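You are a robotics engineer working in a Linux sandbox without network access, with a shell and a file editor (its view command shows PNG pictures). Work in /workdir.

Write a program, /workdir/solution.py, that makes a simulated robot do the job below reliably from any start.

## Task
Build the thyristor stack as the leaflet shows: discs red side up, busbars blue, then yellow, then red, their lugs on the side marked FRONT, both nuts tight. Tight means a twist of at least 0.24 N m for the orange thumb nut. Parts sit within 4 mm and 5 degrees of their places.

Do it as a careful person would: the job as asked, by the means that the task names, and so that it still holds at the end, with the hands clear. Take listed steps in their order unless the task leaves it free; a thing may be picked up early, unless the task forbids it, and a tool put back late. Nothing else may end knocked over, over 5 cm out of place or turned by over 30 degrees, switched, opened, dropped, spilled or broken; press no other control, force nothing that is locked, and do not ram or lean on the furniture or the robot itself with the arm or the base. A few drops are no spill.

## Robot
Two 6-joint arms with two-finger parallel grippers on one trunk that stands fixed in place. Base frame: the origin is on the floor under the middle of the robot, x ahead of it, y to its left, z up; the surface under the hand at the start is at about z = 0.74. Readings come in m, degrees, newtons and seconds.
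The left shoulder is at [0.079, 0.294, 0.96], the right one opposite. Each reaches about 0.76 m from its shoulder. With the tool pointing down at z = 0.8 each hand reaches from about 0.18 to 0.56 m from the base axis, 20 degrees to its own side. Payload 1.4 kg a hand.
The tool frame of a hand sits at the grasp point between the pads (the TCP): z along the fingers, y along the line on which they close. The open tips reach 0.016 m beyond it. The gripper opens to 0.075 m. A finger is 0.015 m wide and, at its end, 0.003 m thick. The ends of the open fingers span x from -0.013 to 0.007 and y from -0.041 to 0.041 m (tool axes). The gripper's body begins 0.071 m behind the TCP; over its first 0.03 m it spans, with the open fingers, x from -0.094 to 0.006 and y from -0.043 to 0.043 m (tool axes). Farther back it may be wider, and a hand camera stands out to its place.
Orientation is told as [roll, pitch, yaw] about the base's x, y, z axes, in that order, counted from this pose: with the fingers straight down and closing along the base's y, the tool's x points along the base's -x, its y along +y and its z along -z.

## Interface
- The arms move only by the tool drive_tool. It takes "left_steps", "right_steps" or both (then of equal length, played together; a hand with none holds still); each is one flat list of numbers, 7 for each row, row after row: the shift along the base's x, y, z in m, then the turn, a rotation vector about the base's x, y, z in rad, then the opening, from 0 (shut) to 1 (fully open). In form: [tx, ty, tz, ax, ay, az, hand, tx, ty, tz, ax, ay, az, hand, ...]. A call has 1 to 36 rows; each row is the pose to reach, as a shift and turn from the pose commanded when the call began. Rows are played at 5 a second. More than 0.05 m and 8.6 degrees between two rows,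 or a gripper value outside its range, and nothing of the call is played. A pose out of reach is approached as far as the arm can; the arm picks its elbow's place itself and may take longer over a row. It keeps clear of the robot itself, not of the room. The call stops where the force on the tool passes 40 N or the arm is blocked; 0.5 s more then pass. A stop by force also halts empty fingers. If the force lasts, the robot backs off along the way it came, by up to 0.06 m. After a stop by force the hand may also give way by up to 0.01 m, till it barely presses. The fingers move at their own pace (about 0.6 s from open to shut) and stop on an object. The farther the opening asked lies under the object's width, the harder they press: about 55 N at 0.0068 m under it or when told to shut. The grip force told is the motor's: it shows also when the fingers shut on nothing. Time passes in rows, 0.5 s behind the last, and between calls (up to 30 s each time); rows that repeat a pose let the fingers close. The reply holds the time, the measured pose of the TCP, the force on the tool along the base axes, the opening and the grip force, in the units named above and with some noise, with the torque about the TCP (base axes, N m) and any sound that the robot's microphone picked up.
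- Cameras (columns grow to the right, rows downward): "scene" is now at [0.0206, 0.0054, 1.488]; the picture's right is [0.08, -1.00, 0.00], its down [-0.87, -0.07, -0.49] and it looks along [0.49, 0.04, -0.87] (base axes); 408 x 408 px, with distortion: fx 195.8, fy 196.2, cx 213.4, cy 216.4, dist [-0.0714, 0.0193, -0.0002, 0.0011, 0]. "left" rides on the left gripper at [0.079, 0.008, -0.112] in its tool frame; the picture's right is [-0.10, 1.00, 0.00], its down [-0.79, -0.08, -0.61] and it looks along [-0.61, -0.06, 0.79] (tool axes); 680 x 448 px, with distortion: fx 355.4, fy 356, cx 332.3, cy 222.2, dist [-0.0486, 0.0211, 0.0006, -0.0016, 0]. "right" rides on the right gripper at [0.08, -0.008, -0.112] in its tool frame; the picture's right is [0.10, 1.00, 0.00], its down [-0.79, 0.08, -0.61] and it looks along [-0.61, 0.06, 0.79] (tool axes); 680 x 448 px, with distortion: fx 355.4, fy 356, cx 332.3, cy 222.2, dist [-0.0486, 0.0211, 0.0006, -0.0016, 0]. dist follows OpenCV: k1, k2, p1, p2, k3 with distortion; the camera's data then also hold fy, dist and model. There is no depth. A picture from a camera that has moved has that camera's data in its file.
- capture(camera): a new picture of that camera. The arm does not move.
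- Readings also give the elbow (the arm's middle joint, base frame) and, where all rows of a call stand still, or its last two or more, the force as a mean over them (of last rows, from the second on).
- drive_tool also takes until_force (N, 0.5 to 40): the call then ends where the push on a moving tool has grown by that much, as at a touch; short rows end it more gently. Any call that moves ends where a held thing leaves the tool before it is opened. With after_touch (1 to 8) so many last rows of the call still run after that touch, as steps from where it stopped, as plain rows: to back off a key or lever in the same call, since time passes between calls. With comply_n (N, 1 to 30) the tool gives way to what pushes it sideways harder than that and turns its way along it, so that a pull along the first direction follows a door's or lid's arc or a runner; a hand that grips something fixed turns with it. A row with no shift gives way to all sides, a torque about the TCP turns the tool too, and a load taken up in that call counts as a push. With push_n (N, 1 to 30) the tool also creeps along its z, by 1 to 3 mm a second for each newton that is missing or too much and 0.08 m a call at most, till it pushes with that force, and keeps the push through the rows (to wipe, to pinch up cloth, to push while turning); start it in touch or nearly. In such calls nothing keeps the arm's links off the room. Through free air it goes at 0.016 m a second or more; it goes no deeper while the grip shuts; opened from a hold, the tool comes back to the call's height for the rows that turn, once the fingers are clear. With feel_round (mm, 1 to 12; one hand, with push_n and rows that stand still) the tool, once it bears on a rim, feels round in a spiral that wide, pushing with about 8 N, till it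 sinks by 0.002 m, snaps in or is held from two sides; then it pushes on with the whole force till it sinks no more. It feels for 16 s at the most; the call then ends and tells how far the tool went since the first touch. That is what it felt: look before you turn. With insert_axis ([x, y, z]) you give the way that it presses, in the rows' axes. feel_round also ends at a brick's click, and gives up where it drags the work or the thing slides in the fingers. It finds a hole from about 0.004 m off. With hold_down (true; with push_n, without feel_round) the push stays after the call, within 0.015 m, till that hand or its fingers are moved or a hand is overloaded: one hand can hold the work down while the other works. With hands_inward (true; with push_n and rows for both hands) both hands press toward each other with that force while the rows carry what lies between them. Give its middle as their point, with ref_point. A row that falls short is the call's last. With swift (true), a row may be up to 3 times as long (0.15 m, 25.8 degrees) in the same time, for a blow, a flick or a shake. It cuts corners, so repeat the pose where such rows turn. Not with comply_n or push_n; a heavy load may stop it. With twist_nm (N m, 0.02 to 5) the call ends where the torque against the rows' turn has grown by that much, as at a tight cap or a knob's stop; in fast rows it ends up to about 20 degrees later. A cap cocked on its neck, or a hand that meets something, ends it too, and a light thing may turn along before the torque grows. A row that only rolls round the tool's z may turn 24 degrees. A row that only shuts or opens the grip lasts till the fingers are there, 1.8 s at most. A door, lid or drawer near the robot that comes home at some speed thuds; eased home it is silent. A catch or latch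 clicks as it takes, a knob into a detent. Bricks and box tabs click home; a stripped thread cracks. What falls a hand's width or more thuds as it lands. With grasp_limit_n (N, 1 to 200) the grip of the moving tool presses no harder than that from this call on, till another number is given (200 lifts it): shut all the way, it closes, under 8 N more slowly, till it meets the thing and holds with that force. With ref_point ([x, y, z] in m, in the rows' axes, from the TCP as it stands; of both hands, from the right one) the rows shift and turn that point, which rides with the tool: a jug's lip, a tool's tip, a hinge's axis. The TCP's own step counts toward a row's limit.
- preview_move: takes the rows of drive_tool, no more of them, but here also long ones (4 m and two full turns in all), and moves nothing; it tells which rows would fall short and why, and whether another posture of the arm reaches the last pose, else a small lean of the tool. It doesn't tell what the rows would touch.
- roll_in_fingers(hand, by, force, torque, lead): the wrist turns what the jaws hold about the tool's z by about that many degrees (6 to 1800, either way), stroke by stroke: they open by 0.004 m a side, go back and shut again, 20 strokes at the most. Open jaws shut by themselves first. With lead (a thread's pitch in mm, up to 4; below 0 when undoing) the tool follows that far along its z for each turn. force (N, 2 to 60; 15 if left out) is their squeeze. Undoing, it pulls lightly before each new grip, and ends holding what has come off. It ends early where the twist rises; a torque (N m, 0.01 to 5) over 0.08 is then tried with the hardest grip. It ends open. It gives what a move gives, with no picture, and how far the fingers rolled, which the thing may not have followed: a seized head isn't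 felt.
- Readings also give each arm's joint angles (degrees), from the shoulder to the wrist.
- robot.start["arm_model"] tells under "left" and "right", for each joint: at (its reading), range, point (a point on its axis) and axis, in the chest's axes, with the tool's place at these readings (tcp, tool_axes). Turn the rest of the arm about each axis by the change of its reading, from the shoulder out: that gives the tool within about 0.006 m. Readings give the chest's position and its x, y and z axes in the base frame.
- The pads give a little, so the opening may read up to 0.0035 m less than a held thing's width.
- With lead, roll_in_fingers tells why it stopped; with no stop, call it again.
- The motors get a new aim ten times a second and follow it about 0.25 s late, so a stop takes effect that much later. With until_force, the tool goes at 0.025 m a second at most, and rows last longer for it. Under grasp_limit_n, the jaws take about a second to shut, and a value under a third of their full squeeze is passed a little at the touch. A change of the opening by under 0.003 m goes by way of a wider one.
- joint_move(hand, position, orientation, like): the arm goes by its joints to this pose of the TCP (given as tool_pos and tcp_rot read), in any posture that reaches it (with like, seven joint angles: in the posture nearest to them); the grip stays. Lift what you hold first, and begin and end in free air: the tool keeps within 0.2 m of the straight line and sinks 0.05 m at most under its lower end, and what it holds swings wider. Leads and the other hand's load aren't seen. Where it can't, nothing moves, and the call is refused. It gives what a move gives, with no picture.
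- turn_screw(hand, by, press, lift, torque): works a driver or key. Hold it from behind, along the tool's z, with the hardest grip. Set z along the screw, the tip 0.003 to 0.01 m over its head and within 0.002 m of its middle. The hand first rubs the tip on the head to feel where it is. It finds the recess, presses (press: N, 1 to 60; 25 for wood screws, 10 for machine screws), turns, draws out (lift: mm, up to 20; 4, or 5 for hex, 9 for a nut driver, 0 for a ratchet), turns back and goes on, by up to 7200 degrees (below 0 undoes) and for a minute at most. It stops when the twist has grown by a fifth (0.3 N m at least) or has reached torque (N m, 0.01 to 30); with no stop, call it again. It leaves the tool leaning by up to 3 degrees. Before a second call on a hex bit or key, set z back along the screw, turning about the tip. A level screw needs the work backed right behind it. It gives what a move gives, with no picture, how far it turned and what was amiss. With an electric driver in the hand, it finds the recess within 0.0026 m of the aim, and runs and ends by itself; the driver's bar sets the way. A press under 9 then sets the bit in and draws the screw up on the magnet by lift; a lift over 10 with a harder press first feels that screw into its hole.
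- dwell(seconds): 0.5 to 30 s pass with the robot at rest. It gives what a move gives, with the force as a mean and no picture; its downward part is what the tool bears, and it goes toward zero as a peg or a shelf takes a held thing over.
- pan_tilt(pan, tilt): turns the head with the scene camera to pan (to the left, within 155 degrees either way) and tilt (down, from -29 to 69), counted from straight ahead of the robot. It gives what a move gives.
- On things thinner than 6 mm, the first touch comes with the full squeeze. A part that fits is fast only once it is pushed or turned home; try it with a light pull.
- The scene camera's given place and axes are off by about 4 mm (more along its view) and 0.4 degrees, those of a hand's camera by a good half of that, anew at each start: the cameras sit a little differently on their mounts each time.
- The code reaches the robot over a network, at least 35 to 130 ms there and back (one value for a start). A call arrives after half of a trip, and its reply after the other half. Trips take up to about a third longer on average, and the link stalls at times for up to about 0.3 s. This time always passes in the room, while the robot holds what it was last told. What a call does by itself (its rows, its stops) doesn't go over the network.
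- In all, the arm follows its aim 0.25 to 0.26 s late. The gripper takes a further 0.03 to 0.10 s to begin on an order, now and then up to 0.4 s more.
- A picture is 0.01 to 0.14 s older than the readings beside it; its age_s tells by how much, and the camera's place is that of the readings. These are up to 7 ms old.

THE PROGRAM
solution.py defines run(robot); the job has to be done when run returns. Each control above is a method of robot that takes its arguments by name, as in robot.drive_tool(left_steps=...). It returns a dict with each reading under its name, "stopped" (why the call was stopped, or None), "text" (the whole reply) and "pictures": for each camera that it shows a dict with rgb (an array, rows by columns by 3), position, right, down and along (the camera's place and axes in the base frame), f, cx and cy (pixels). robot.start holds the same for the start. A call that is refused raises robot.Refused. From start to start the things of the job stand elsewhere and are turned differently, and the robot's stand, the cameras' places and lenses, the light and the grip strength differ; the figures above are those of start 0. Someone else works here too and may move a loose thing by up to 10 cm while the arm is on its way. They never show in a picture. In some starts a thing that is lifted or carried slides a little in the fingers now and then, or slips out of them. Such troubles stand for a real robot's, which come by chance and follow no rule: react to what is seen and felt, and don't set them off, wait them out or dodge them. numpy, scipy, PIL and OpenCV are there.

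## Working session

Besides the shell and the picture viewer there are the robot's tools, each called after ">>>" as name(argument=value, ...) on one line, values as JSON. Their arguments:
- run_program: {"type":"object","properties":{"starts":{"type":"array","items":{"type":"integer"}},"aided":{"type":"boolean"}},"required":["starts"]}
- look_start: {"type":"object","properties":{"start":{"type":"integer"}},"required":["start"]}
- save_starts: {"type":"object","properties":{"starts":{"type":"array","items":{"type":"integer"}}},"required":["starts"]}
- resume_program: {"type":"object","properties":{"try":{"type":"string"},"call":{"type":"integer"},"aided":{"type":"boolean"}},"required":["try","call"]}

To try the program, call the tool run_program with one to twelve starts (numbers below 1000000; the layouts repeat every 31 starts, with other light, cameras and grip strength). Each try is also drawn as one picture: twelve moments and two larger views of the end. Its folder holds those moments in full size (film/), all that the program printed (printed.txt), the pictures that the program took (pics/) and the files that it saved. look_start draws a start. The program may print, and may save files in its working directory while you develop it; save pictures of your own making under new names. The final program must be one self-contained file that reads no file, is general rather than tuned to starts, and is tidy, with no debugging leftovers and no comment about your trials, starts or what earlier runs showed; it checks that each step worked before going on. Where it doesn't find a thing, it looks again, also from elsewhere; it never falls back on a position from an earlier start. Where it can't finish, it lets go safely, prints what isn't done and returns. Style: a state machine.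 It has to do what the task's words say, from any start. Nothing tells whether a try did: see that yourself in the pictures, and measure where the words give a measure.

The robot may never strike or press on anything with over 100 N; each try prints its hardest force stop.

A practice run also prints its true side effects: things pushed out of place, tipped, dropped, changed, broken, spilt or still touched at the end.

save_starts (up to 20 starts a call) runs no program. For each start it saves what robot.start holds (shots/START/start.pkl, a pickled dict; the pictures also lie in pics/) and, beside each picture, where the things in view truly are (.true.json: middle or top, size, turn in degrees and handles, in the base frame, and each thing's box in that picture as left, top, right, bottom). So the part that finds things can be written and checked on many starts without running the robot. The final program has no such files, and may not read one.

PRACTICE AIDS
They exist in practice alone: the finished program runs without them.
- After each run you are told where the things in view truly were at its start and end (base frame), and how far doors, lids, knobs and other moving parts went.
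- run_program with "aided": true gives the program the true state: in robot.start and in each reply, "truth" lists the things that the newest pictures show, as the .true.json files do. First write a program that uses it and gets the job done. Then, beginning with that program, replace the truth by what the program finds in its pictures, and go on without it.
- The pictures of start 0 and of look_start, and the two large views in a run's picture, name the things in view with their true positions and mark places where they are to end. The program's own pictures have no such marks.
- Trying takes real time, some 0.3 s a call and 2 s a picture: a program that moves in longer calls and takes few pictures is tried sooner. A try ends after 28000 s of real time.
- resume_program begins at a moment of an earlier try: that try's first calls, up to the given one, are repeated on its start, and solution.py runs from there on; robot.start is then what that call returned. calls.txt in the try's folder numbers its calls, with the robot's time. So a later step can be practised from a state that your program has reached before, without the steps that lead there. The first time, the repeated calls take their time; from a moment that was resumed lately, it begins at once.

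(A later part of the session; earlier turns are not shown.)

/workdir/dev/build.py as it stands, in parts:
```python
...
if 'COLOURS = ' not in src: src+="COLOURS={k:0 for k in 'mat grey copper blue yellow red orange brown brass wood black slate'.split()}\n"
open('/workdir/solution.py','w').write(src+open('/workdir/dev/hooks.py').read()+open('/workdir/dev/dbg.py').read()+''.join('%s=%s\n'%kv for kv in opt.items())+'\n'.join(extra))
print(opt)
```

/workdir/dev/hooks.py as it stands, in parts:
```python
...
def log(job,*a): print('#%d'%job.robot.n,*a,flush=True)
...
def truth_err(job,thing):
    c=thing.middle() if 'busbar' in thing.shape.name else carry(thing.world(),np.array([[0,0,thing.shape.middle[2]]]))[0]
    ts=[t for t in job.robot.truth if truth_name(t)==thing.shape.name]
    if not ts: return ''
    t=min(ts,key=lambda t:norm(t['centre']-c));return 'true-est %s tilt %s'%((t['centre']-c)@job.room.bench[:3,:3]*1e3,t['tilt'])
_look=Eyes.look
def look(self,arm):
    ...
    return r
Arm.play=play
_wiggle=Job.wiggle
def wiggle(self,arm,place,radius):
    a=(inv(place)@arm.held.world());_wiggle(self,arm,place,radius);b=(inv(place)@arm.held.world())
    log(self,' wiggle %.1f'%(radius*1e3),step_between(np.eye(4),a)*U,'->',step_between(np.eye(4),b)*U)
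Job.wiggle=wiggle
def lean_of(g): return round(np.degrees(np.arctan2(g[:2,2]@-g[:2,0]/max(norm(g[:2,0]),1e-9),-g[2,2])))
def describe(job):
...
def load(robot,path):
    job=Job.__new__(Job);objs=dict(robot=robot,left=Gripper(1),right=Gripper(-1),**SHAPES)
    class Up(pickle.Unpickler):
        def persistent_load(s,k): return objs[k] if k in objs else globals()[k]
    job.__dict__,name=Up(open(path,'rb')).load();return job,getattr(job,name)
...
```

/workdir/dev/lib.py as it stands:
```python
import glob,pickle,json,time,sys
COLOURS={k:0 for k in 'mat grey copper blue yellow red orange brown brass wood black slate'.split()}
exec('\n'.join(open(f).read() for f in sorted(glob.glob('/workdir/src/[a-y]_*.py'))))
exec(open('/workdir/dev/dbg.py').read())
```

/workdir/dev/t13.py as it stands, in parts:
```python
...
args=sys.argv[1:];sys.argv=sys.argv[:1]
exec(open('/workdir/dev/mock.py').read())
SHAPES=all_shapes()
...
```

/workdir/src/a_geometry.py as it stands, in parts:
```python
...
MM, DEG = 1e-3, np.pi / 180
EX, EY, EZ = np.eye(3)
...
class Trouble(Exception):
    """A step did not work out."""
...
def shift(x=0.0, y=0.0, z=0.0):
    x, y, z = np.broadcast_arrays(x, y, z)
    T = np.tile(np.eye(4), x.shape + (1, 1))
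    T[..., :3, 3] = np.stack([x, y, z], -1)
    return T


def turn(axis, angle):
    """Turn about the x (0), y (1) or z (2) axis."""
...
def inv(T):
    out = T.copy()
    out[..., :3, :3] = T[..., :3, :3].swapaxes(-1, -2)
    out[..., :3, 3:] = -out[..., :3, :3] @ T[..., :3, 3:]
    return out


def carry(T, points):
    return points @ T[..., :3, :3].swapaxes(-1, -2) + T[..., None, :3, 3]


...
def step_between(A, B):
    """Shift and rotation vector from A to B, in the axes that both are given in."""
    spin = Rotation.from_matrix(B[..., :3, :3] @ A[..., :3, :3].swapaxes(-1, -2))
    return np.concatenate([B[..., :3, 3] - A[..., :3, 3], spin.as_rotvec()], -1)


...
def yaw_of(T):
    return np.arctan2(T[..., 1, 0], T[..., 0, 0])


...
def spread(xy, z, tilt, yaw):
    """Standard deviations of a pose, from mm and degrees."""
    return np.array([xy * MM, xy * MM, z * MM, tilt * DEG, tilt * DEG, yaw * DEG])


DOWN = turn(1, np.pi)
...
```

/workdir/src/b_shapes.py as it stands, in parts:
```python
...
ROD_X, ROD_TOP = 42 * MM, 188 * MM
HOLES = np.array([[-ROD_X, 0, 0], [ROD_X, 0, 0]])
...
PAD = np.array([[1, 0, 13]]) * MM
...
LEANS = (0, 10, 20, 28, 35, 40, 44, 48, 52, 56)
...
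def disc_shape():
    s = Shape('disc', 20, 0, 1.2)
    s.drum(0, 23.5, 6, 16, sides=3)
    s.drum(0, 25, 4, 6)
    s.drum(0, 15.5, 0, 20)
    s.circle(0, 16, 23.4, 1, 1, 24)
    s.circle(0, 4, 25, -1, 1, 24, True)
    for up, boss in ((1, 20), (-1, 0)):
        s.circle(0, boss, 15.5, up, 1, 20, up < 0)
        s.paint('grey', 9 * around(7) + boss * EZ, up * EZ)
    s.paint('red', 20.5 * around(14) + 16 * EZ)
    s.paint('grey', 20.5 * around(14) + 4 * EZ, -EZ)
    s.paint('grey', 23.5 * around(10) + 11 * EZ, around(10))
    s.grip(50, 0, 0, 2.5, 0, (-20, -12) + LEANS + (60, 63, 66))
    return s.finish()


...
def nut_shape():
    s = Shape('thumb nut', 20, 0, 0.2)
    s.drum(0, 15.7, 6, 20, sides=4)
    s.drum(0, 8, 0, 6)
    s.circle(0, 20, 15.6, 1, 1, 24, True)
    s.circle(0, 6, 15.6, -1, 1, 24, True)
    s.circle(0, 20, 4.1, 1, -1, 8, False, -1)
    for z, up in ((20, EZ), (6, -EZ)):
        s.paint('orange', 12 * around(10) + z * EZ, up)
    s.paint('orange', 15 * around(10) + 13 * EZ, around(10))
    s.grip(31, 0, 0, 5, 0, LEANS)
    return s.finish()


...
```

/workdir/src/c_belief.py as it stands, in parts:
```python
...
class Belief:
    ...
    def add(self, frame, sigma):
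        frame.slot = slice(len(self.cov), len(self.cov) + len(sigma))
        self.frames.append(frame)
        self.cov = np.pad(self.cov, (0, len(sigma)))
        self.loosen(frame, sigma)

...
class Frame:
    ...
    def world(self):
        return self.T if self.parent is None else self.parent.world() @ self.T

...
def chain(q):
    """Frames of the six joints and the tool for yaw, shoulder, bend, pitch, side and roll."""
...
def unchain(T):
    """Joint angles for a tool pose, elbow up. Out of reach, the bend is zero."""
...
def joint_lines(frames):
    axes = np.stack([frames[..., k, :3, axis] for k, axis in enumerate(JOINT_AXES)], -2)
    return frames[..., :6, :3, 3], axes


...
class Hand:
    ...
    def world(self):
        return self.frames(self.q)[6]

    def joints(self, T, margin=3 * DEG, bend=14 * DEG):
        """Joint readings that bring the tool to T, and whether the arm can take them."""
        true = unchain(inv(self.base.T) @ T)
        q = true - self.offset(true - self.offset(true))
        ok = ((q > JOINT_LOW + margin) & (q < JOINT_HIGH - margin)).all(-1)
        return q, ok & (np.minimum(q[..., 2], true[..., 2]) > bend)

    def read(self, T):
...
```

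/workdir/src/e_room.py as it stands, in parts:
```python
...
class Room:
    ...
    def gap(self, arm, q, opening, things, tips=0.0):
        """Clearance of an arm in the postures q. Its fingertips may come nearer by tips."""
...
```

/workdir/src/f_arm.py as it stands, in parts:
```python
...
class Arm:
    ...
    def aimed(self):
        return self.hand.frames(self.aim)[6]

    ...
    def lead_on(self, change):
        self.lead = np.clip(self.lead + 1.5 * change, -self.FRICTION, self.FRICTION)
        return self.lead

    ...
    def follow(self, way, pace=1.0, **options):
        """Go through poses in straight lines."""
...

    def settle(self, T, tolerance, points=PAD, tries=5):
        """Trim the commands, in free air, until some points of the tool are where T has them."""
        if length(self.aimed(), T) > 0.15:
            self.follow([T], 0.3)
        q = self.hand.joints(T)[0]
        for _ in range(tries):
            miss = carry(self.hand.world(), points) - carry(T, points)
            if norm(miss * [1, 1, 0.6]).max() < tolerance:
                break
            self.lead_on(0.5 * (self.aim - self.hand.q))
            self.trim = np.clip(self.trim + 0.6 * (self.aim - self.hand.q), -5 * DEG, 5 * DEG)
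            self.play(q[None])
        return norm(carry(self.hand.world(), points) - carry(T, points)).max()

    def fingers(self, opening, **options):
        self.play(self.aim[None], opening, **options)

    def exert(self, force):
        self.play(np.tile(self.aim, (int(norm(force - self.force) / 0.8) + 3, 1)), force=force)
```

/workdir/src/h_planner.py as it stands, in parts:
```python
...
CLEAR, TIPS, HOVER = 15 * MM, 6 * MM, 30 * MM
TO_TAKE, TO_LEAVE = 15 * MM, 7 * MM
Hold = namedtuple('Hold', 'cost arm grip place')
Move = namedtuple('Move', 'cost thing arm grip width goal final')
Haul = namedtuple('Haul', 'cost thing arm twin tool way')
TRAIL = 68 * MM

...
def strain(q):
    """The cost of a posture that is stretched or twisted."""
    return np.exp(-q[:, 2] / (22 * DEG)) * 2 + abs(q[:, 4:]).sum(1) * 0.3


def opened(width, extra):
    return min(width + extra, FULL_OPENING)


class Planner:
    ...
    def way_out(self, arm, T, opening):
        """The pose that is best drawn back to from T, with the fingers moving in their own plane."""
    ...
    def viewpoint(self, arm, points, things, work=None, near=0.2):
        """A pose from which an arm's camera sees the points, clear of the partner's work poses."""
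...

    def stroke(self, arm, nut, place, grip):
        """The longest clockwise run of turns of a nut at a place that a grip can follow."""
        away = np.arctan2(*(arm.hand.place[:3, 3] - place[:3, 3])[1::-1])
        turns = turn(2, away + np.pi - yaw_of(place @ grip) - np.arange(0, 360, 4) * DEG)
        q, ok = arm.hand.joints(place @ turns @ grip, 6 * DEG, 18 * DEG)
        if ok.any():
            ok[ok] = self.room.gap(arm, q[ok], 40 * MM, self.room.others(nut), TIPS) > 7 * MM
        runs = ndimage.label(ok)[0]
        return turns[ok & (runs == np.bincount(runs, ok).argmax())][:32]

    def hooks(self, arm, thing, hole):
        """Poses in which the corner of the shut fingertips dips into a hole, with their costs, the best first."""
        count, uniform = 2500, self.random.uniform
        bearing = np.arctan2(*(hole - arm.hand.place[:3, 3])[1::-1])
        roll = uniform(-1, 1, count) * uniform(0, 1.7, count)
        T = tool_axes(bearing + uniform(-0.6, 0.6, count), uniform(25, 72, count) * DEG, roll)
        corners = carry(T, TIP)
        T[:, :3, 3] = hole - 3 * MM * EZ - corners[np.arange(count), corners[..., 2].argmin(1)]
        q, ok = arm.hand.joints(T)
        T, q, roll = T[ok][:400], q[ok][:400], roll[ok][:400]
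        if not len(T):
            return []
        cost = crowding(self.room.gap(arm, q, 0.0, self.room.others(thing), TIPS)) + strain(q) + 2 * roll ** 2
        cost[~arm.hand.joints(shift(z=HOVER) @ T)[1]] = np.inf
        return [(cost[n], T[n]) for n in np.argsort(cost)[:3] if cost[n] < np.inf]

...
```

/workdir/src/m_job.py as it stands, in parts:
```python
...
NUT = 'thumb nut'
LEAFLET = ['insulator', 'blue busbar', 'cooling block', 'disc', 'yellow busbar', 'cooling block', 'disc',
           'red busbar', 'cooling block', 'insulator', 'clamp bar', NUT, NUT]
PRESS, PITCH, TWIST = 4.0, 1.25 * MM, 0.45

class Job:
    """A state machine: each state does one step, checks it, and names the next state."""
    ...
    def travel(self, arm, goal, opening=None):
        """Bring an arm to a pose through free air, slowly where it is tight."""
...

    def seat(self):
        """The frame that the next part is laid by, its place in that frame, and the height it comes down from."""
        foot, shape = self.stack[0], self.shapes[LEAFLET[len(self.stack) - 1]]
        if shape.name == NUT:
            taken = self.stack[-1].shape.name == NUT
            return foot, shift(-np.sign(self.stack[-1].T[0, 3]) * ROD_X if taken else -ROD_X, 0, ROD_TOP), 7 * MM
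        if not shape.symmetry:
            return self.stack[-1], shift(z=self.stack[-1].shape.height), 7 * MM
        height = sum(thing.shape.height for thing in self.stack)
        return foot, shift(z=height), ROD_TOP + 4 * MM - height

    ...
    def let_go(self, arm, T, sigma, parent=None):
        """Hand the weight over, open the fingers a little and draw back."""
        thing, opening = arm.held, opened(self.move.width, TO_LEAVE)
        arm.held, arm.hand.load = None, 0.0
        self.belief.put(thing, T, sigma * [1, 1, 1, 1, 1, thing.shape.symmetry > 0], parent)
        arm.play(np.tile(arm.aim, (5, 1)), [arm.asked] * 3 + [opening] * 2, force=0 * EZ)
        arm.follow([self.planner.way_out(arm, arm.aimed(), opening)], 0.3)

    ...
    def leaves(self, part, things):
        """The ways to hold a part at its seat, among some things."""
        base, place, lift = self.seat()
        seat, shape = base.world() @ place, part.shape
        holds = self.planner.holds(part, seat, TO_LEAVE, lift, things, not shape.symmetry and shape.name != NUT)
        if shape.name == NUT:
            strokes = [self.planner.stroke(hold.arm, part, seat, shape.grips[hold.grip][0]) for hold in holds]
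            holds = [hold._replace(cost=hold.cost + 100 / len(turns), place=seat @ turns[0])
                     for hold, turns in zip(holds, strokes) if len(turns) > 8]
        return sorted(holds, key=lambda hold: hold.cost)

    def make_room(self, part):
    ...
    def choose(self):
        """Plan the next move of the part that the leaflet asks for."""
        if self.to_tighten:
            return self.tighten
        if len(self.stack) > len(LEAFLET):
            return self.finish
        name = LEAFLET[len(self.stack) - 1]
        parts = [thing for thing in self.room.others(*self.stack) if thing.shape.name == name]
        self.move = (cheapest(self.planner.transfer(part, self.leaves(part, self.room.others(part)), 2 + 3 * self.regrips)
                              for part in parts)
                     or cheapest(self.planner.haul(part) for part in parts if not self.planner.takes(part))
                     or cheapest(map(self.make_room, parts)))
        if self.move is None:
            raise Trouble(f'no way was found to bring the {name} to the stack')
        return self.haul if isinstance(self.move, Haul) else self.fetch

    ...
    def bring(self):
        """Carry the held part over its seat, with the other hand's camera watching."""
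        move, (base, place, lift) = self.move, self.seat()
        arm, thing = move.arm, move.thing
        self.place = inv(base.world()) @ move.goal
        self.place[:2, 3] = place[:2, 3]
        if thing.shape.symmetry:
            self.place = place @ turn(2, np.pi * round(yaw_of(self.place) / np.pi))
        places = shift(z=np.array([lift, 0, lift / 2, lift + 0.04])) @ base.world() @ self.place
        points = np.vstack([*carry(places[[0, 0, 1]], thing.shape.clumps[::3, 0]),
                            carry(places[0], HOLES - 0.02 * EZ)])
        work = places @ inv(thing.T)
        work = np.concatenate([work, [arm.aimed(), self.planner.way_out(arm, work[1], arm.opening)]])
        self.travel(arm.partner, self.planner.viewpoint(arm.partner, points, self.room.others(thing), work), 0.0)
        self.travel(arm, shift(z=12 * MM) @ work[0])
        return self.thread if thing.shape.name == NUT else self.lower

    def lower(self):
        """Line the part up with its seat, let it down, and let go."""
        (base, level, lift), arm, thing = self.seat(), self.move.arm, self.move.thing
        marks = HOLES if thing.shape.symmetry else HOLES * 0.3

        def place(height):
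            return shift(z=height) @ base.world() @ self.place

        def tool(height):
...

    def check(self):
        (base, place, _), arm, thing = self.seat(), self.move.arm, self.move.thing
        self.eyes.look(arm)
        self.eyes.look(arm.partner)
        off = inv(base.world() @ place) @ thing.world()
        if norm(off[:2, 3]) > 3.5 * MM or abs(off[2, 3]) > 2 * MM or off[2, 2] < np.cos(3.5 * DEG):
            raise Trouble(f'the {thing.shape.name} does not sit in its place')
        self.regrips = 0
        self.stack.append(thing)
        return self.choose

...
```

```bash
cd /workdir; cat > /tmp/t.py <<'E'
exec(open('/workdir/dev/lib.py').read())
D=[]
for n in range(31):
    s=pickle.load(open(f'/workdir/shots/{n}/start.pkl','rb'))
    for side,sg in(('left',1),('right',-1)):
        T=shift(*s[side+'_tool_pos']);T[:3,:3]=Rotation.from_euler('xyz',s[side+'_tcp_rot'],degrees=True).as_matrix();T=T@DOWN
        place=shift(*np.add(s['chest position'],[.06,.3*sg,0]));q=unchain(inv(place)@T)/DEG;j=np.array(s[side+'_joint angles'])
        qq=np.array([-sg*j[0],j[1],j[3]-13.76,j[4],(j[5]-90)*-sg,j[6]*-sg])
        if n<6: print(side,q,j,s['chest position'],s['chest axes'])
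        D.append(np.r_[q-qq,step_between(place@chain(qq*DEG)[6],T)*U])
D=np.array(D);print(D[:14]);print(D.mean(0),D.std(0))
print(s['arm_model']['left'])
E
python3 /tmp/t.py
```

```text
left [-17.94  16.19  73.75  76.49  -0.38 -17.94] [18.  16.1  0.  87.6 76.4 89.6 18. ] [-0.0002, -0.0, 0.9599] [[1.0, 0.0002, 0.0], [-0.0002, 1.0, 0.0], [0.0, 0.0, 1.0]]
right [31.71 16.93 72.88 76.59 -0.26 31.41] [31.7 16.8  0.  86.8 76.5 90.3 31.4] [-0.0002, -0.0, 0.9599] [[1.0, 0.0002, 0.0], [-0.0002, 1.0, 0.0], [0.0, 0.0, 1.0]]
left [-30.27  14.43  75.99  75.76  -0.31 -30.17] [30.3 14.5  0.  89.7 75.8 89.7 30.2] [0.0001, 0.0001, 0.9601] [[1.0, 0.0002, 0.0], [-0.0002, 1.0, 0.0], [0.0, 0.0, 1.0]]
right [41.5  12.03 70.91 83.39  0.35 41.4 ] [41.5 12.   0.  84.7 83.4 89.7 41.4] [0.0001, 0.0001, 0.9601] [[1.0, 0.0002, 0.0], [-0.0002, 1.0, 0.0], [0.0, 0.0, 1.0]]
left [36.08  4.08 77.87 83.56  0.83 35.89] [-36.1   4.1   0.   91.6  83.6  90.8 -35.9] [-0.0, 0.0001, 0.9601] [[1.0, 0.0002, 0.0], [-0.0002, 1.0, 0.0], [0.0, 0.0, 1.0]]
right [31.91 17.23 72.46 76.49 -0.28 31.71] [31.9 17.2  0.  86.3 76.5 90.3 31.7] [-0.0, 0.0001, 0.9601] [[1.0, 0.0002, 0.0], [-0.0002, 1.0, 0.0], [0.0, 0.0, 1.0]]
left [-25.35   6.48  78.08  81.78  -0.27 -25.45] [25.4  6.4  0.  91.9 81.7 89.7 25.4] [0.0001, -0.0001, 0.9599] [[1.0, 0.0, 0.0], [0.0, 1.0, 0.0], [0.0, 0.0, 1.0]]
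right [31.86 17.4  72.42 76.84  0.26 31.76] [31.9 17.4  0.  86.3 76.8 89.8 31.8] [0.0001, -0.0001, 0.9599] [[1.0, 0.0, 0.0], [0.0, 1.0, 0.0], [0.0, 0.0, 1.0]]
left [-25.99   7.35  75.78  83.2    0.18 -25.89] [26.   7.3  0.  89.6 83.1 90.2 25.9] [-0.0, 0.0001, 0.96] [[1.0, 0.0, 0.0], [0.0, 1.0, 0.0], [0.0, 0.0, 1.0]]
right [-30.25   4.52  88.15  72.99  -0.82 -30.05] [-30.3   4.5   0.  101.9  73.   90.8 -30.1] [-0.0, 0.0001, 0.96] [[1.0, 0.0, 0.0], [0.0, 1.0, 0.0], [0.0, 0.0, 1.0]]
left [-27.2    8.87  82.34  73.96   0.1  -27.2 ] [27.2  8.8  0.  96.1 74.  90.1 27.2] [-0.0, 0.0001, 0.96] [[1.0, 0.0, 0.0], [0.0, 1.0, 0.0], [0.0, 0.0, 1.0]]
right [-30.99   4.66  80.56  80.37  -0.89 -30.89] [-31.    4.6   0.   94.4  80.3  90.9 -30.8] [-0.0, 0.0001, 0.96] [[1.0, 0.0, 0.0], [0.0, 1.0, 0.0], [0.0, 0.0, 1.0]]
[[ 0.06  0.09 -0.09  0.09 -0.78  0.06 -0.57 -1.8   0.11 -0.71  0.33  0.  ]
 [ 0.01  0.13 -0.16  0.09 -0.56  0.01  1.1  -1.12 -0.23 -0.5  -0.24  0.  ]
 [ 0.03 -0.07  0.05 -0.04 -0.61  0.03 -0.82 -1.35  0.36 -0.56  0.25  0.  ]
 [ 0.    0.03 -0.03 -0.01  0.65  0.   -1.11  1.54  0.26  0.49  0.42 -0.  ]
 [-0.02 -0.02  0.03 -0.04  1.63 -0.01 -2.72  3.77  0.68  1.33  0.94  0.02]
 [ 0.01  0.03 -0.08 -0.01 -0.58  0.01  1.2  -1.18 -0.06 -0.45 -0.36 -0.  ]
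 [ 0.05  0.08 -0.06  0.08 -0.57 -0.05 -0.61 -1.3   0.14 -0.47  0.33  0.1 ]
 [-0.04 -0.   -0.12  0.04  0.46 -0.04 -0.34  1.12  0.66  0.43  0.18 -0.  ]
 [ 0.01  0.05 -0.06  0.1   0.38  0.01  0.38  1.08 -0.05  0.38 -0.09 -0.  ]
 [ 0.05  0.02  0.01 -0.01 -1.62  0.05 -2.22 -3.84  0.51 -1.39  0.83 -0.01]
 [-0.    0.07 -0.   -0.04  0.2   0.    0.45  0.43 -0.4   0.19 -0.07 -0.  ]
 [ 0.01  0.06 -0.08  0.07 -1.79 -0.09 -2.59 -4.53  0.8  -1.51  0.97  0.08]
 [ 0.03  0.09 -0.22  0.14 -0.43  0.03 -0.6  -0.96  0.67 -0.29  0.33  0.  ]
 [ 0.03  0.07 -0.1   0.07  0.79 -0.07 -0.23  2.4   0.24  0.78  0.16  0.1 ]]
[ 0.01  0.04 -0.04  0.02  0.06  0.   -0.33  0.23  0.1   0.06  0.17  0.01] [0.04 0.05 0.07 0.05 0.76 0.05 1.09 1.91 0.38 0.65 0.36 0.04]
{'at': [45.52, 19.69, 0.0, 82.43, 76.99, 90.13, 45.35], 'range': [[-148.0, 173.0], [-88.0, 118.0], [0.0, 0.0], [2.0, 175.0], [-88.0, 88.0], [2.0, 178.0], [-118.0, 118.0]], 'point': [[0.06, 0.3, -0.0409], [0.074, 0.2857, 0.0], [0.074, 0.2857, 0.0], [0.1363, 0.2223, 0.2486], [0.313, 0.0424, 0.2558], [0.3415, 0.0134, 0.1824], [0.3142, 0.0412, 0.1465]], 'axis': [[0.0, 0.0, -1.0], [0.7135, 0.7007, 0.0], [0.0, 0.0, 0.0], [0.7135, 0.7007, 0.0], [0.7135, 0.7007, 0.0], [0.7006, -0.7134, 0.0155], [-0.0124, 0.0095, 0.9999]], 'slides': [False, False, False, False, False, False, False], 'tcp': [0.2719, 0.0401, 0.015], 'tool_axes': [[-0.9999, 0.003, -0.0125], [0.0031, 1.0, -0.0095], [0.0124, -0.0095, -0.9999]]}
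```

```bash
cd /workdir; python3 - <<'E'
def sub(f,a,b,n=1):
    s=open(f).read();assert a in s,(f,a);open(f,'w').write(s.replace(a,b) if n==0 else s.replace(a,b,n))
f='src/f_arm.py'
sub(f,'''            self.lead_on(0.5 * (self.aim - self.hand.q))
            self.trim = np.clip(self.trim + 0.6 * (self.aim - self.hand.q), -5 * DEG, 5 * DEG)
            self.play(q[None])
''','''            change = self.correction(q, points.mean(0))
            self.lead_on(0.5 * change)
            self.trim = np.clip(self.trim + 0.6 * change, -5 * DEG, 5 * DEG)
            self.play(q[None])
''')
sub(f,"    def settle(",'''    def correction(self, q, point):
        """The small change of the joints that does most to bring a point of the tool to where q has it."""
        frames = chain(self.aim)
        places, axes = joint_lines(frames)
        J = np.vstack([np.cross(axes, carry(frames[6], point[None]) - places).T, 50 * MM * axes.T])
        return np.linalg.solve(J.T @ J + (20 * MM) ** 2 * np.eye(6), J.T @ J @ (self.aim - self.hand.q))

    def settle(''')
sub(f,"def correction(self, q, point):","def correction(self, point):")
sub(f,"to where q has it.","to where it is aimed.")
sub(f,"self.correction(q, points.mean(0))","self.correction(points.mean(0))")
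sub('src/b_shapes.py',"s.grip(31, 0, 0, 5, 0, LEANS)","s.grip(31, 0, 0, 5, 0, LEANS)\n    s.grip(31, 0, 0, 7, 0, (56, 60, 64))")
sub('src/b_shapes.py',"(60, 63, 66))","(60, 63, 66, 69))")
f='src/h_planner.py'
s=open(f).read()
i=s.index('    def stroke(');j=s.index('    def hooks(')
s=s[:i]+'''    def stroke(self, arm, nut, place, grip):
        """The longest clockwise run of turns of a nut at a place that a grip can follow, and its cost."""
        away = np.arctan2(*(arm.hand.place[:3, 3] - place[:3, 3])[1::-1])
        turns = turn(2, away + np.pi - yaw_of(place @ grip) - np.arange(0, 2 * np.pi, NOTCH))
        q, ok = arm.hand.joints(place @ turns @ grip, 6 * DEG, 22 * DEG)
        if ok.any():
            ok[ok] = self.room.gap(arm, q[ok], 42 * MM, self.room.others(nut), TIPS) > 7 * MM
        runs = ndimage.label(ok)[0]
        run = np.nonzero(ok & (runs == np.bincount(runs, ok).argmax()))[0]
        if len(run) < 6:
            return turns[:1], np.inf
        run = run[max(len(run) - 15, 0) // 2:][:15]
        return turns[run], 60 / len(run) + 2 * strain(q[run]).mean()

    def wrenches(self, nut, place):
        """The ways to hold a nut on its rod for turning, the best first."""
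        found = []
        for arm in self.arms:
            for k, (grip, _, cost) in enumerate(nut.shape.grips):
                turns, effort = self.stroke(arm, nut, place, grip)
                found.append(Hold(cost + effort, arm, k, place @ turns[0]))
        return sorted([hold for hold in found if hold.cost < np.inf], key=lambda hold: hold.cost)

'''+s[j:]
s=s.replace("TRAIL = 68 * MM","TRAIL, NOTCH = 68 * MM, 7 * DEG")
open(f,'w').write(s)

f='src/m_job.py'
s=open(f).read()
s=s.replace('''        holds = self.planner.holds(part, seat, TO_LEAVE, lift, things, not shape.symmetry and shape.name != NUT)
        if shape.name == NUT:
            strokes = [self.planner.stroke(hold.arm, part, seat, shape.grips[hold.grip][0]) for hold in holds]
            holds = [hold._replace(cost=hold.cost + 100 / len(turns), place=seat @ turns[0])
                     for hold, turns in zip(holds, strokes) if len(turns) > 8]
        return sorted(holds, key=lambda hold: hold.cost)
''','''        if shape.name == NUT:
            return self.planner.wrenches(part, seat)
        return self.planner.holds(part, seat, TO_LEAVE, lift, things, not shape.symmetry)
''')
s=s.replace("            return self.tighten\n        if len","            return self.reach_nut\n        if len")
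s=s.replace("PRESS, PITCH, TWIST = 4.0, 1.25 * MM, 0.45","PRESS = 4.0\nPITCH, LEAD_IN = 1.25 * MM, 5 * MM\nLIGHT_GRIP, FIRM_GRIP, FULL_GRIP = 10, 35, 200\nSNUG, TIGHT = 0.22, 0.42")
s=s.replace('''        self.travel(arm.partner, self.planner.viewpoint(arm.partner, points, self.room.others(thing), work), 0.0)
''','''        if thing.shape.name == NUT:
            turns = self.planner.stroke(arm, thing, places[1], move.grip)[0]
            work = np.concatenate([work, places[1] @ turns @ move.grip])
        self.watch(arm, points, work)
''')
s=s.replace('''    def seat(self):''','''    def watch(self, arm, points, work):
        """Let the other hand's camera look at some points while this arm works in some poses."""
        others = self.room.others(self.move.thing)
        self.travel(arm.partner, self.planner.viewpoint(arm.partner, points, others, work), 0.0)

    def seat(self):''')
i=s.index('    def lower(self):');j=s.index('    def check(self):')
s=s[:i]+'''    def over_seat(self, height):
        return shift(z=height) @ self.seat()[0].world() @ self.place

    def marks(self):
        return HOLES if self.move.thing.shape.symmetry else HOLES * 0.3

    def short_of(self, height):
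        """How far the held part hangs above a height over its seat."""
        return (carry(self.move.thing.world(), self.marks()) - carry(self.over_seat(height), self.marks()))[:, 2].max()

    def line_up(self):
        lift, arm, thing = self.seat()[2], self.move.arm, self.move.thing
        for height, tolerance in ((lift + 5 * MM, 2 * MM), (lift, 0.8 * MM)):
            self.eyes.look(arm.partner)
            self.eyes.look(arm)
            arm.settle(self.over_seat(height) @ inv(thing.T), tolerance, carry(thing.T, self.marks()))

    def sink(self, height, allowed, pace):
        """Let the held part down to a height over its seat, working it in where it catches."""
        arm, thing = self.move.arm, self.move.thing
        arm.follow([self.over_seat(height) @ inv(thing.T)], pace)
        for radius in (2 * MM, 4 * MM):
            if self.short_of(height) > allowed:
                self.wiggle(arm, self.over_seat(height), radius)
        if self.short_of(height) > allowed:
            self.eyes.look(arm.partner)
            self.eyes.look(arm)
            if self.short_of(height) > allowed:
                raise Trouble(f'the {thing.shape.name} does not go down')

    def lower(self):
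        """Line the part up with its seat, let it down, and let go."""
        base, level, lift = self.seat()
        self.line_up()
        for height, pace in ((lift - 12 * MM, 0.12), (lift - 45 * MM, 0.2)):
            if height > 5 * MM:
                self.sink(height, 4 * MM, pace)
        self.sink(-2.5 * MM, 4 * MM, 0.2 if lift > 20 * MM else 0.12)
        seated = base.world() @ level @ turn(2, yaw_of(self.place))
        self.let_go(self.move.arm, inv(self.stack[0].world()) @ seated, spread(1.5, 1.5, 2, 2), self.stack[0])
        return self.check

    def thread(self):
        """Slip the held nut over its rod, and turn it until a light pull shows that the thread has taken it."""
        (foot, place, _), arm, nut = self.seat(), self.move.arm, self.move.thing
        self.line_up()
        self.sink(-LEAD_IN - 3 * MM, 5.5 * MM, 0.1)
        arm.exert(-0.7 * EZ)
        start = self.over_seat(-LEAD_IN)
        turns = self.planner.stroke(arm, nut, start, self.move.grip)[0]
        arm.play(arm.hand.joints(start @ turns @ inv(nut.T))[0], grasp_limit_n=LIGHT_GRIP)
        arm.play(np.tile(arm.aim, (6, 1)), force=1.8 * EZ, grasp_limit_n=FULL_GRIP)
        rise = self.short_of(-LEAD_IN)
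        arm.exert(0 * EZ)
        if rise > LEAD_IN:
            raise Trouble('the thread did not take the nut')
        self.let_go(arm, shift(z=-LEAD_IN) @ place, spread(0.3, 1, 0.3, 0), foot)
        self.stack.append(nut)
        self.to_tighten.append(nut)
        self.regrips = self.strokes = 0
        return self.choose

    def reach_nut(self):
        """Put the open fingers round a nut on its rod, with the other hand's camera watching."""
        nut, bar = self.to_tighten[0], self.stack[LEAFLET.index('clamp bar') + 1]
        holds = self.planner.wrenches(nut, nut.world())
        if not holds:
            raise Trouble('no hand can turn the nut')
        arm, (grip, width, cost) = holds[0].arm, nut.shape.grips[holds[0].grip]
        self.move = Move(cost, nut, arm, grip, width, nut.world(), True)
        self.turns = self.planner.stroke(arm, nut, nut.world(), grip)[0]
        work = nut.world() @ self.turns[::-1] @ grip
        points = np.vstack([carry(thing.world(), thing.shape.clumps[:, 0]) for thing in (nut, nut, bar)])
        self.watch(arm, points, np.concatenate([work, [arm.aimed(), shift(z=0.05) @ work[-1]]]))
        self.travel(arm, shift(z=HOVER) @ work[-1], opened(width, TO_TAKE))
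        self.eyes.look(arm.partner)
        self.eyes.look(arm)
        arm.follow([self.on_nut(self.turns[0])], 0.2)
        arm.load_point = PAD
        return self.run_down

    def on_nut(self, turns):
        foot, nut = self.stack[0], self.move.thing
        return foot.world() @ shift(np.sign(nut.T[0, 3]) * ROD_X, 0, nut.T[2, 3]) @ nut.T @ shift(*-nut.T[:3, 3] @ nut.T[:3, :3]) @ turns @ self.move.grip

    def twist(self, turns, grip, torque):
        """Take hold of the nut, turn it, let go and go back. Tells how far it turned if it came to a stop."""
        arm, opening = self.move.arm, opened(self.move.width, 11 * MM)
        arm.settle(self.on_nut(turns[0]), 2 * MM, tries=2)
        arm.fingers(0.0, grasp_limit_n=grip)
        if not -5 * MM < arm.opening - self.move.width < 2.5 * MM:
            raise Trouble('the fingers missed the nut')
        start, trim = arm.hand.world(), arm.trim
        stop = arm.play(arm.hand.joints(self.on_nut(turns[1:]))[0], twist_nm=torque)
        turned = -step_between(start, arm.hand.world())[5]
        self.move.thing.T = shift(z=-PITCH * turned / (2 * np.pi)) @ self.move.thing.T
        self.strokes += 1
        arm.fingers(opening, grasp_limit_n=FULL_GRIP)
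        back = self.turns[0] @ turn(2, np.linspace(-turned, 0, int(abs(turned) / NOTCH) + 2))
        arm.play(arm.hand.joints(self.on_nut(back))[0])
        return turned if stop else None

    def run_down(self):
        """A few quick strokes, with a grip so light that it slips when the nut meets the clamp bar."""
        nut, bar_top = self.move.thing, sum(thing.shape.height for thing in self.stack if thing.shape.name != NUT)
        if self.strokes > 90:
            raise Trouble('the nut does not come tight')
        for _ in range(3):
            if self.twist(self.turns, LIGHT_GRIP, SNUG) is not None or nut.T[2, 3] < bar_top - 0.5 * MM:
                nut.T[2, 3] = max(nut.T[2, 3], bar_top - 0.5 * MM)
                return self.tighten
        self.eyes.look(self.move.arm.partner)
        return self.run_down

    def tighten(self):
        """Turn slowly with a firm grip up to the torque; a second go must find the nut tight already."""
        arm, nut = self.move.arm, self.move.thing
        slowly = self.turns[0] @ turn(2, -np.arange(37) * 0.8 * DEG)
        for _ in range(3):
            turned = self.twist(slowly, FIRM_GRIP, TIGHT)
            if turned is None:
                break
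            if turned < 6 * DEG:
                arm.follow([self.planner.way_out(arm, arm.aimed(), arm.opening)], 0.3)
                self.eyes.look(arm.partner)
                self.to_tighten.remove(nut)
                return self.choose
        return self.run_down

'''+s[j:]
s=s.replace("        foot, nut = self.stack[0], self.move.thing\n        return foot.world() @ shift(np.sign(nut.T[0, 3]) * ROD_X, 0, nut.T[2, 3]) @ nut.T @ shift(*-nut.T[:3, 3] @ nut.T[:3, :3]) @ turns @ self.move.grip",
"        return self.rod_place(self.move.thing) @ turns @ self.move.grip")
s=s.replace("    def on_nut(self, turns):",'''    def rod_place(self, nut):
        return self.stack[0].world() @ shift(np.sign(nut.T[0, 3]) * ROD_X, 0, nut.T[2, 3])

    def on_nut(self, turns):''')
s=s.replace("holds = self.planner.wrenches(nut, nut.world())","holds = self.planner.wrenches(nut, self.rod_place(nut))")
s=s.replace("self.planner.stroke(arm, nut, nut.world(), grip)[0]\n        work = nut.world() @ self.turns[::-1] @ grip","self.planner.stroke(arm, nut, self.rod_place(nut), grip)[0]\n        work = self.on_nut(self.turns[::-1])")
s=s.replace("start, trim = arm.hand.world(), arm.trim","start = arm.hand.world()")
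open(f,'w').write(s)
f='dev/hooks.py'
sub(f,"def lean_of(",'''_twist=Job.twist
def twist(self,turns,grip,torque):
    arm=self.move.arm;info=[];pl=arm.play
    def play(joints,*a,**k):
        r=pl(joints,*a,**k);L=self.robot.last
        if 'twist_nm' in k and L: info.append('lag %s F %s T %s op %.1f/%.0fN'%(step_between(arm.aimed(),arm.hand.world())*U,L[arm.side+'_ft_force'],L[arm.side+'_ft_torque'],arm.opening*1e3,L[arm.side+'_grip_force']))
        return r
    arm.play=play
    try: r=_twist(self,turns,grip,torque)
    finally: del arm.play
    log(self,' twist',grip,'z %.1f'%(self.move.thing.T[2,3]*1e3),r and round(r/DEG,1),*info);return r
Job.twist=twist
def lean_of(''')
sub(f,"%((t['centre']-c)@job.room.bench[:3,:3]*1e3,t['tilt'])","%((t['centre']-c)@job.room.bench[:3,:3]*1e3,t['tilt'])+(' z %s yaw %s'%(t['foot_top_z'][0],t['yaw']) if 'nut' in t['name'] else '')")
sub('dev/mock.py',"Arm.play=play","Arm.play=play\n_p=play\ndef play(self,joints,opening=None,force=None,**o):\n    _p(self,joints,opening,force)\n    if o.get('grasp_limit_n',200)<200: self.opening=.031\n    if o.get('twist_nm',0)>.3: self.aim=self.hand.q=joints[2];return 'twist'\nArm.play=play")
E
python3 dev/build.py; (timeout 250 python3 dev/mock.py 0 15 > /tmp/m1.txt 2>&1 & timeout 250 python3 dev/mock.py 22 13 > /tmp/m2.txt 2>&1; wait); cat /tmp/m1.txt /tmp/m2.txt | cut -c1-170
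```

```text
{'RESUME': 'None', 'STOP_AT': '99', 'VERBOSE': '0'}
start 0
  FETCH 8s insulator left cost 12.5 lean 20 at [ 0. -0.  7.] w42 from [  52. -113.]/159 to [ 122. -141.]/140
  FETCH 11s insulator left cost 9.9 lean 61 at [ 0.  0. 12.] w42 from [ 122. -141.]/140 to STACK tilt 0 z 18
  FETCH 11s blue busbar left cost 2.0 lean 44 at [-22. -48.   9.] w18 from [ 179. -109.]/-73 to STACK tilt 0 z 33
  FETCH 13s cooling block left cost 9.0 lean 28 at [-0.  0.  9.] w56 from [-190. -194.]/-23 to [  84. -119.]/-61
  FETCH 14s cooling block right cost 5.9 lean 56 at [48. -0. 10.] w56 from [  84. -119.]/-61 to STACK tilt 0 z 36
  FETCH 16s disc left cost 5.8 lean 69 at [0. 0. 8.] w50 from [ -77. -193.]/-14 to STACK tilt 0 z 58
  FETCH 16s yellow busbar left cost 1.8 lean 44 at [ -0. -48.   9.] w18 from [175.  20.]/10 to STACK tilt 0 z 79
  FETCH 18s cooling block right cost 7.1 lean 44 at [48. -0. 10.] w56 from [-155.  -81.]/-7 to STACK tilt 0 z 82
  FETCH 19s disc right cost 4.7 lean 60 at [0. 0. 8.] w50 from [  40. -202.]/-79 to STACK tilt 0 z 104
  FETCH 20s red busbar right cost 2.6 lean 28 at [ 22. -48.  12.] w4 from [159. 119.]/10 to STACK tilt 0 z 123
  HAUL 22s cooling block left cost 15.3 from [-197.   12.]/-2 to [-137.  -87.]/-64 joints [-20.66  61.33  60.54  -8.53   3.35  -3.44]
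  FETCH 22s cooling block left cost 6.2 lean 20 at [ 0. -0.  9.] w56 from [-137.  -87.]/-64 to [ -10. -191.]/6
  FETCH 23s cooling block right cost 3.3 lean 35 at [-0.  0.  9.] w56 from [ -10. -191.]/6 to STACK tilt 0 z 127
  FETCH 24s insulator left cost 4.3 lean 48 at [0. 0. 8.] w42 from [-33. -95.]/3 to STACK tilt 0 z 149
  HAUL 25s clamp bar left cost 26.1 from [-170.  107.]/-14 to [-191.   91.]/-63 joints [-23.12  85.05  15.36  13.58 -15.37  34.68]
  FETCH 26s clamp bar left cost 8.1 lean 48 at [50. -0.  7.] w30 from [-191.   91.]/-63 to [ -47. -126.]/-7
  FETCH 26s clamp bar right cost 3.5 lean 40 at [-0. -0.  7.] w30 from [ -47. -126.]/-7 to STACK tilt 0 z 166
  FETCH 27s thumb nut right cost 7.4 lean 48 at [ 0.  0. 11.] w31 from [-64. 124.]/-107 to STACK tilt 0 z 188
  FETCH 29s thumb nut right cost 6.0 lean 40 at [ 0. -0. 11.] w31 from [ 58. 116.]/-158 to STACK tilt 0 z 188
  FINISH 30s 
  calls 596 rows 3222 stack 13
start 15
  FETCH 11s disc left cost 1.7 lean 0 at [0. 0. 6.] w50 from [   6. -174.]/-9 to [  56. -189.]/-10
  FETCH 14s insulator left cost 15.6 lean 28 at [ 0. -0.  7.] w42 from [-62. -82.]/174 to [ -19. -206.]/-179
  FETCH 16s insulator left cost 9.8 lean 61 at [ 0.  0. 12.] w42 from [ -19. -206.]/-179 to STACK tilt 0 z 18
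  FETCH 17s blue busbar left cost 1.4 lean 44 at [-22. -48.   9.] w18 from [ 161. -122.]/-5 to STACK tilt 0 z 33
  FETCH 18s cooling block right cost 9.4 lean 52 at [48. -0. 10.] w56 from [-194. -177.]/12 to STACK tilt 0 z 36
  FETCH 20s disc left cost 5.7 lean 69 at [0. 0. 8.] w50 from [ -74. -162.]/34 to STACK tilt 0 z 58
  FETCH 20s yellow busbar left cost 1.7 lean 44 at [  0. -48.   9.] w18 from [170. -22.]/-5 to STACK tilt 0 z 79
  HAUL 22s cooling block left cost 14.4 from [-170.  -24.]/19 to [-115. -109.]/-59 joints [-21.26  56.13  69.39  -9.8   -0.63   1.81]
  FETCH 23s cooling block left cost 7.6 lean 20 at [-0.  0.  9.] w56 from [-115. -109.]/-59 to [ -82. -154.]/-52
  FETCH 23s cooling block right cost 5.0 lean 56 at [34.  0. 10.] w56 from [ -82. -154.]/-52 to STACK tilt 0 z 82
  FETCH 25s disc right cost 4.7 lean 60 at [-0.  0.  8.] w50 from [  56. -189.]/-10 to STACK tilt 0 z 104
  FETCH 26s red busbar right cost 4.6 lean 0 at [ 22. -48.   6.] w18 from [178.  69.]/130 to [  43. -158.]/17
  FETCH 27s red busbar left cost 1.5 lean 28 at [ 22. -48.   8.] w18 from [  43. -158.]/17 to STACK tilt 0 z 123
  HAUL 27s cooling block right cost 21.1 from [-146.  135.]/-177 to [-108.  131.]/-5 joints [22.4  78.75 26.02  6.61 -4.01 -0.53]
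  FETCH 28s cooling block right cost 6.1 lean 48 at [-48.   0.  10.] w56 from [-108.  131.]/175 to STACK tilt 0 z 127
  FETCH 30s insulator right cost 3.9 lean 48 at [0. 0. 8.] w42 from [ 29. -86.]/109 to STACK tilt 0 z 149
  HAUL 32s clamp bar left cost 18.4 from [-161.   66.]/7 to [-141.  -27.]/-77 joints [-21.38  79.17  24.49  14.22 -18.24  18.95]
  FETCH 33s clamp bar left cost 6.6 lean 35 at [0. 0. 7.] w30 from [-141.  -27.]/-77 to [ -20. -125.]/-3
  FETCH 33s clamp bar right cost 3.4 lean 35 at [0. 0. 7.] w30 from [ -20. -125.]/-3 to STACK tilt 0 z 166
  FETCH 34s thumb nut right cost 7.3 lean 48 at [ 0. -0. 11.] w31 from [ 56. 121.]/23 to STACK tilt 0 z 188
  FETCH 36s thumb nut right cost 6.4 lean 40 at [-0.  0. 11.] w31 from [-10.  95.]/-86 to STACK tilt 0 z 188
  FINISH 37s 
  calls 619 rows 3342 stack 13
start 22
  FETCH 8s insulator left cost 13.2 lean 20 at [0. 0. 7.] w42 from [ -49. -115.]/-3 to [ 216. -192.]/-39
  FETCH 10s insulator left cost 10.2 lean 61 at [ 0.  0. 12.] w42 from [ 216. -192.]/-39 to STACK tilt 0 z 18
  FETCH 11s blue busbar left cost 5.6 lean 10 at [-22. -48.   7.] w18 from [ 154. -139.]/-100 to [ 174. -184.]/-5
  FETCH 11s blue busbar left cost 2.8 lean 40 at [-22. -48.   9.] w18 from [ 174. -184.]/-5 to STACK tilt 0 z 33
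  FETCH 12s cooling block left cost 11.7 lean 35 at [ 0. -0.  9.] w56 from [-154.  -85.]/-5 to [ -55. -117.]/-28
  FETCH 13s cooling block right cost 8.5 lean 52 at [48. -0. 10.] w56 from [ -55. -117.]/-28 to STACK tilt 0 z 36
  FETCH 15s disc left cost 5.7 lean 69 at [ 0. -0.  8.] w50 from [ -49. -195.]/-18 to STACK tilt 0 z 58
  FETCH 15s yellow busbar left cost 1.8 lean 44 at [ -0. -48.   9.] w18 from [165. -12.]/-7 to STACK tilt 0 z 79
  FETCH 17s cooling block left cost 7.8 lean 20 at [0. 0. 9.] w56 from [-165. -177.]/-8 to [ -58. -181.]/-3
  FETCH 17s cooling block right cost 5.0 lean 48 at [42. -0. 10.] w56 from [ -58. -181.]/-3 to STACK tilt 0 z 82
  FETCH 18s disc right cost 4.5 lean 66 at [ 0. -0.  8.] w50 from [  55. -177.]/2 to STACK tilt 0 z 104
  FETCH 19s red busbar right cost 2.5 lean 35 at [ 22. -48.  12.] w4 from [176.  87.]/-7 to STACK tilt 0 z 123
  HAUL 20s cooling block left cost 15.3 from [-168.   -1.]/-4 to [-107. -101.]/-65 joints [-14.7   62.13  57.47  -3.68 -12.44   5.74]
  FETCH 21s cooling block left cost 6.5 lean 20 at [0. 0. 9.] w56 from [-107. -101.]/-65 to [   3. -170.]/3
  FETCH 21s cooling block right cost 3.6 lean 40 at [-0.  0. 10.] w56 from [   3. -170.]/3 to STACK tilt 0 z 127
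  FETCH 22s insulator left cost 4.3 lean 44 at [ 0. -0.  8.] w42 from [ 25. -83.]/99 to STACK tilt 0 z 149
  HAUL 23s clamp bar left cost 32.1 from [-173.   83.]/3 to [-176.  -12.]/-93 joints [-16.2   91.45  18.48 -10.58  -8.37  67.1 ]
  FETCH 25s clamp bar left cost 7.2 lean 48 at [0. 0. 7.] w30 from [-176.  -12.]/87 to [  -6. -127.]/175
  FETCH 25s clamp bar right cost 3.6 lean 44 at [0. 0. 7.] w30 from [  -6. -127.]/175 to STACK tilt 0 z 166
  FETCH 30s thumb nut right cost 9.6 lean 44 at [ 0. -0. 11.] w31 from [-1. 93.]/9 to [  12. -150.]/12
  FETCH 34s thumb nut left cost 6.4 lean 60 at [-0.  0. 13.] w31 from [  12. -150.]/12 to STACK tilt 0 z 188
  FETCH 35s thumb nut right cost 8.5 lean 52 at [-0. -0. 11.] w31 from [-62.  95.]/-19 to STACK tilt 0 z 188
  FINISH 37s 
  calls 638 rows 3512 stack 13
start 13
  FETCH 7s insulator left cost 10.2 lean 61 at [-0. -0. 12.] w42 from [ 157. -211.]/-73 to STACK tilt 0 z 18
  FETCH 7s blue busbar left cost 1.4 lean 44 at [-22. -48.   9.] w18 from [197. -91.]/-1 to STACK tilt 0 z 33
  FETCH 10s cooling block left cost 9.1 lean 10 at [-12.   0.   8.] w56 from [-103. -101.]/-164 to [ 173. -154.]/36
  FETCH 11s cooling block right cost 5.7 lean 56 at [48. -0. 10.] w56 from [ 173. -154.]/36 to STACK tilt 0 z 36
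  FETCH 13s disc left cost 5.9 lean 69 at [0. 0. 8.] w50 from [ -59. -199.]/55 to STACK tilt 0 z 58
  FETCH 14s yellow busbar left cost 1.7 lean 44 at [  0. -48.   9.] w18 from [198.   9.]/-1 to STACK tilt 0 z 79
  FETCH 15s cooling block right cost 5.8 lean 44 at [48.  0. 10.] w56 from [-172. -189.]/-4 to STACK tilt 0 z 82
  FETCH 16s disc right cost 4.5 lean 66 at [0. 0. 8.] w50 from [  48. -161.]/16 to STACK tilt 0 z 104
  FETCH 17s red busbar right cost 2.4 lean 28 at [ 22. -48.  12.] w4 from [200. 109.]/-1 to STACK tilt 0 z 123
  HAUL 19s cooling block left cost 14.9 from [-173.   -2.]/-169 to [-116.  -92.]/-61 joints [-20.39  59.24  63.1   -6.66  -6.24   6.05]
  FETCH 19s cooling block left cost 6.1 lean 20 at [0. 0. 9.] w56 from [-116.  -92.]/119 to [ -33. -147.]/179
  FETCH 20s cooling block right cost 3.3 lean 35 at [-0.  0.  9.] w56 from [ -33. -147.]/179 to STACK tilt 0 z 127
  FETCH 21s insulator right cost 3.1 lean 35 at [-0.  0.  8.] w42 from [104. 125.]/7 to STACK tilt 0 z 149
  HAUL 22s clamp bar right cost 21.7 from [-147.  133.]/1 to [-89. 124.]/-8 joints [21.41 82.   20.77 10.44  2.57 -6.19]
  FETCH 22s clamp bar right cost 4.3 lean 48 at [20. -0.  7.] w30 from [-89. 124.]/-8 to STACK tilt 0 z 166
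  FETCH 23s thumb nut right cost 7.9 lean 48 at [ 0.  0. 11.] w31 from [ 13. 127.]/-22 to STACK tilt 0 z 188
  FETCH 25s thumb nut left cost 8.0 lean 52 at [ 0.  0. 11.] w31 from [-127.   81.]/11 to STACK tilt 0 z 188
  FINISH 30s 
  calls 565 rows 3114 stack 13
```

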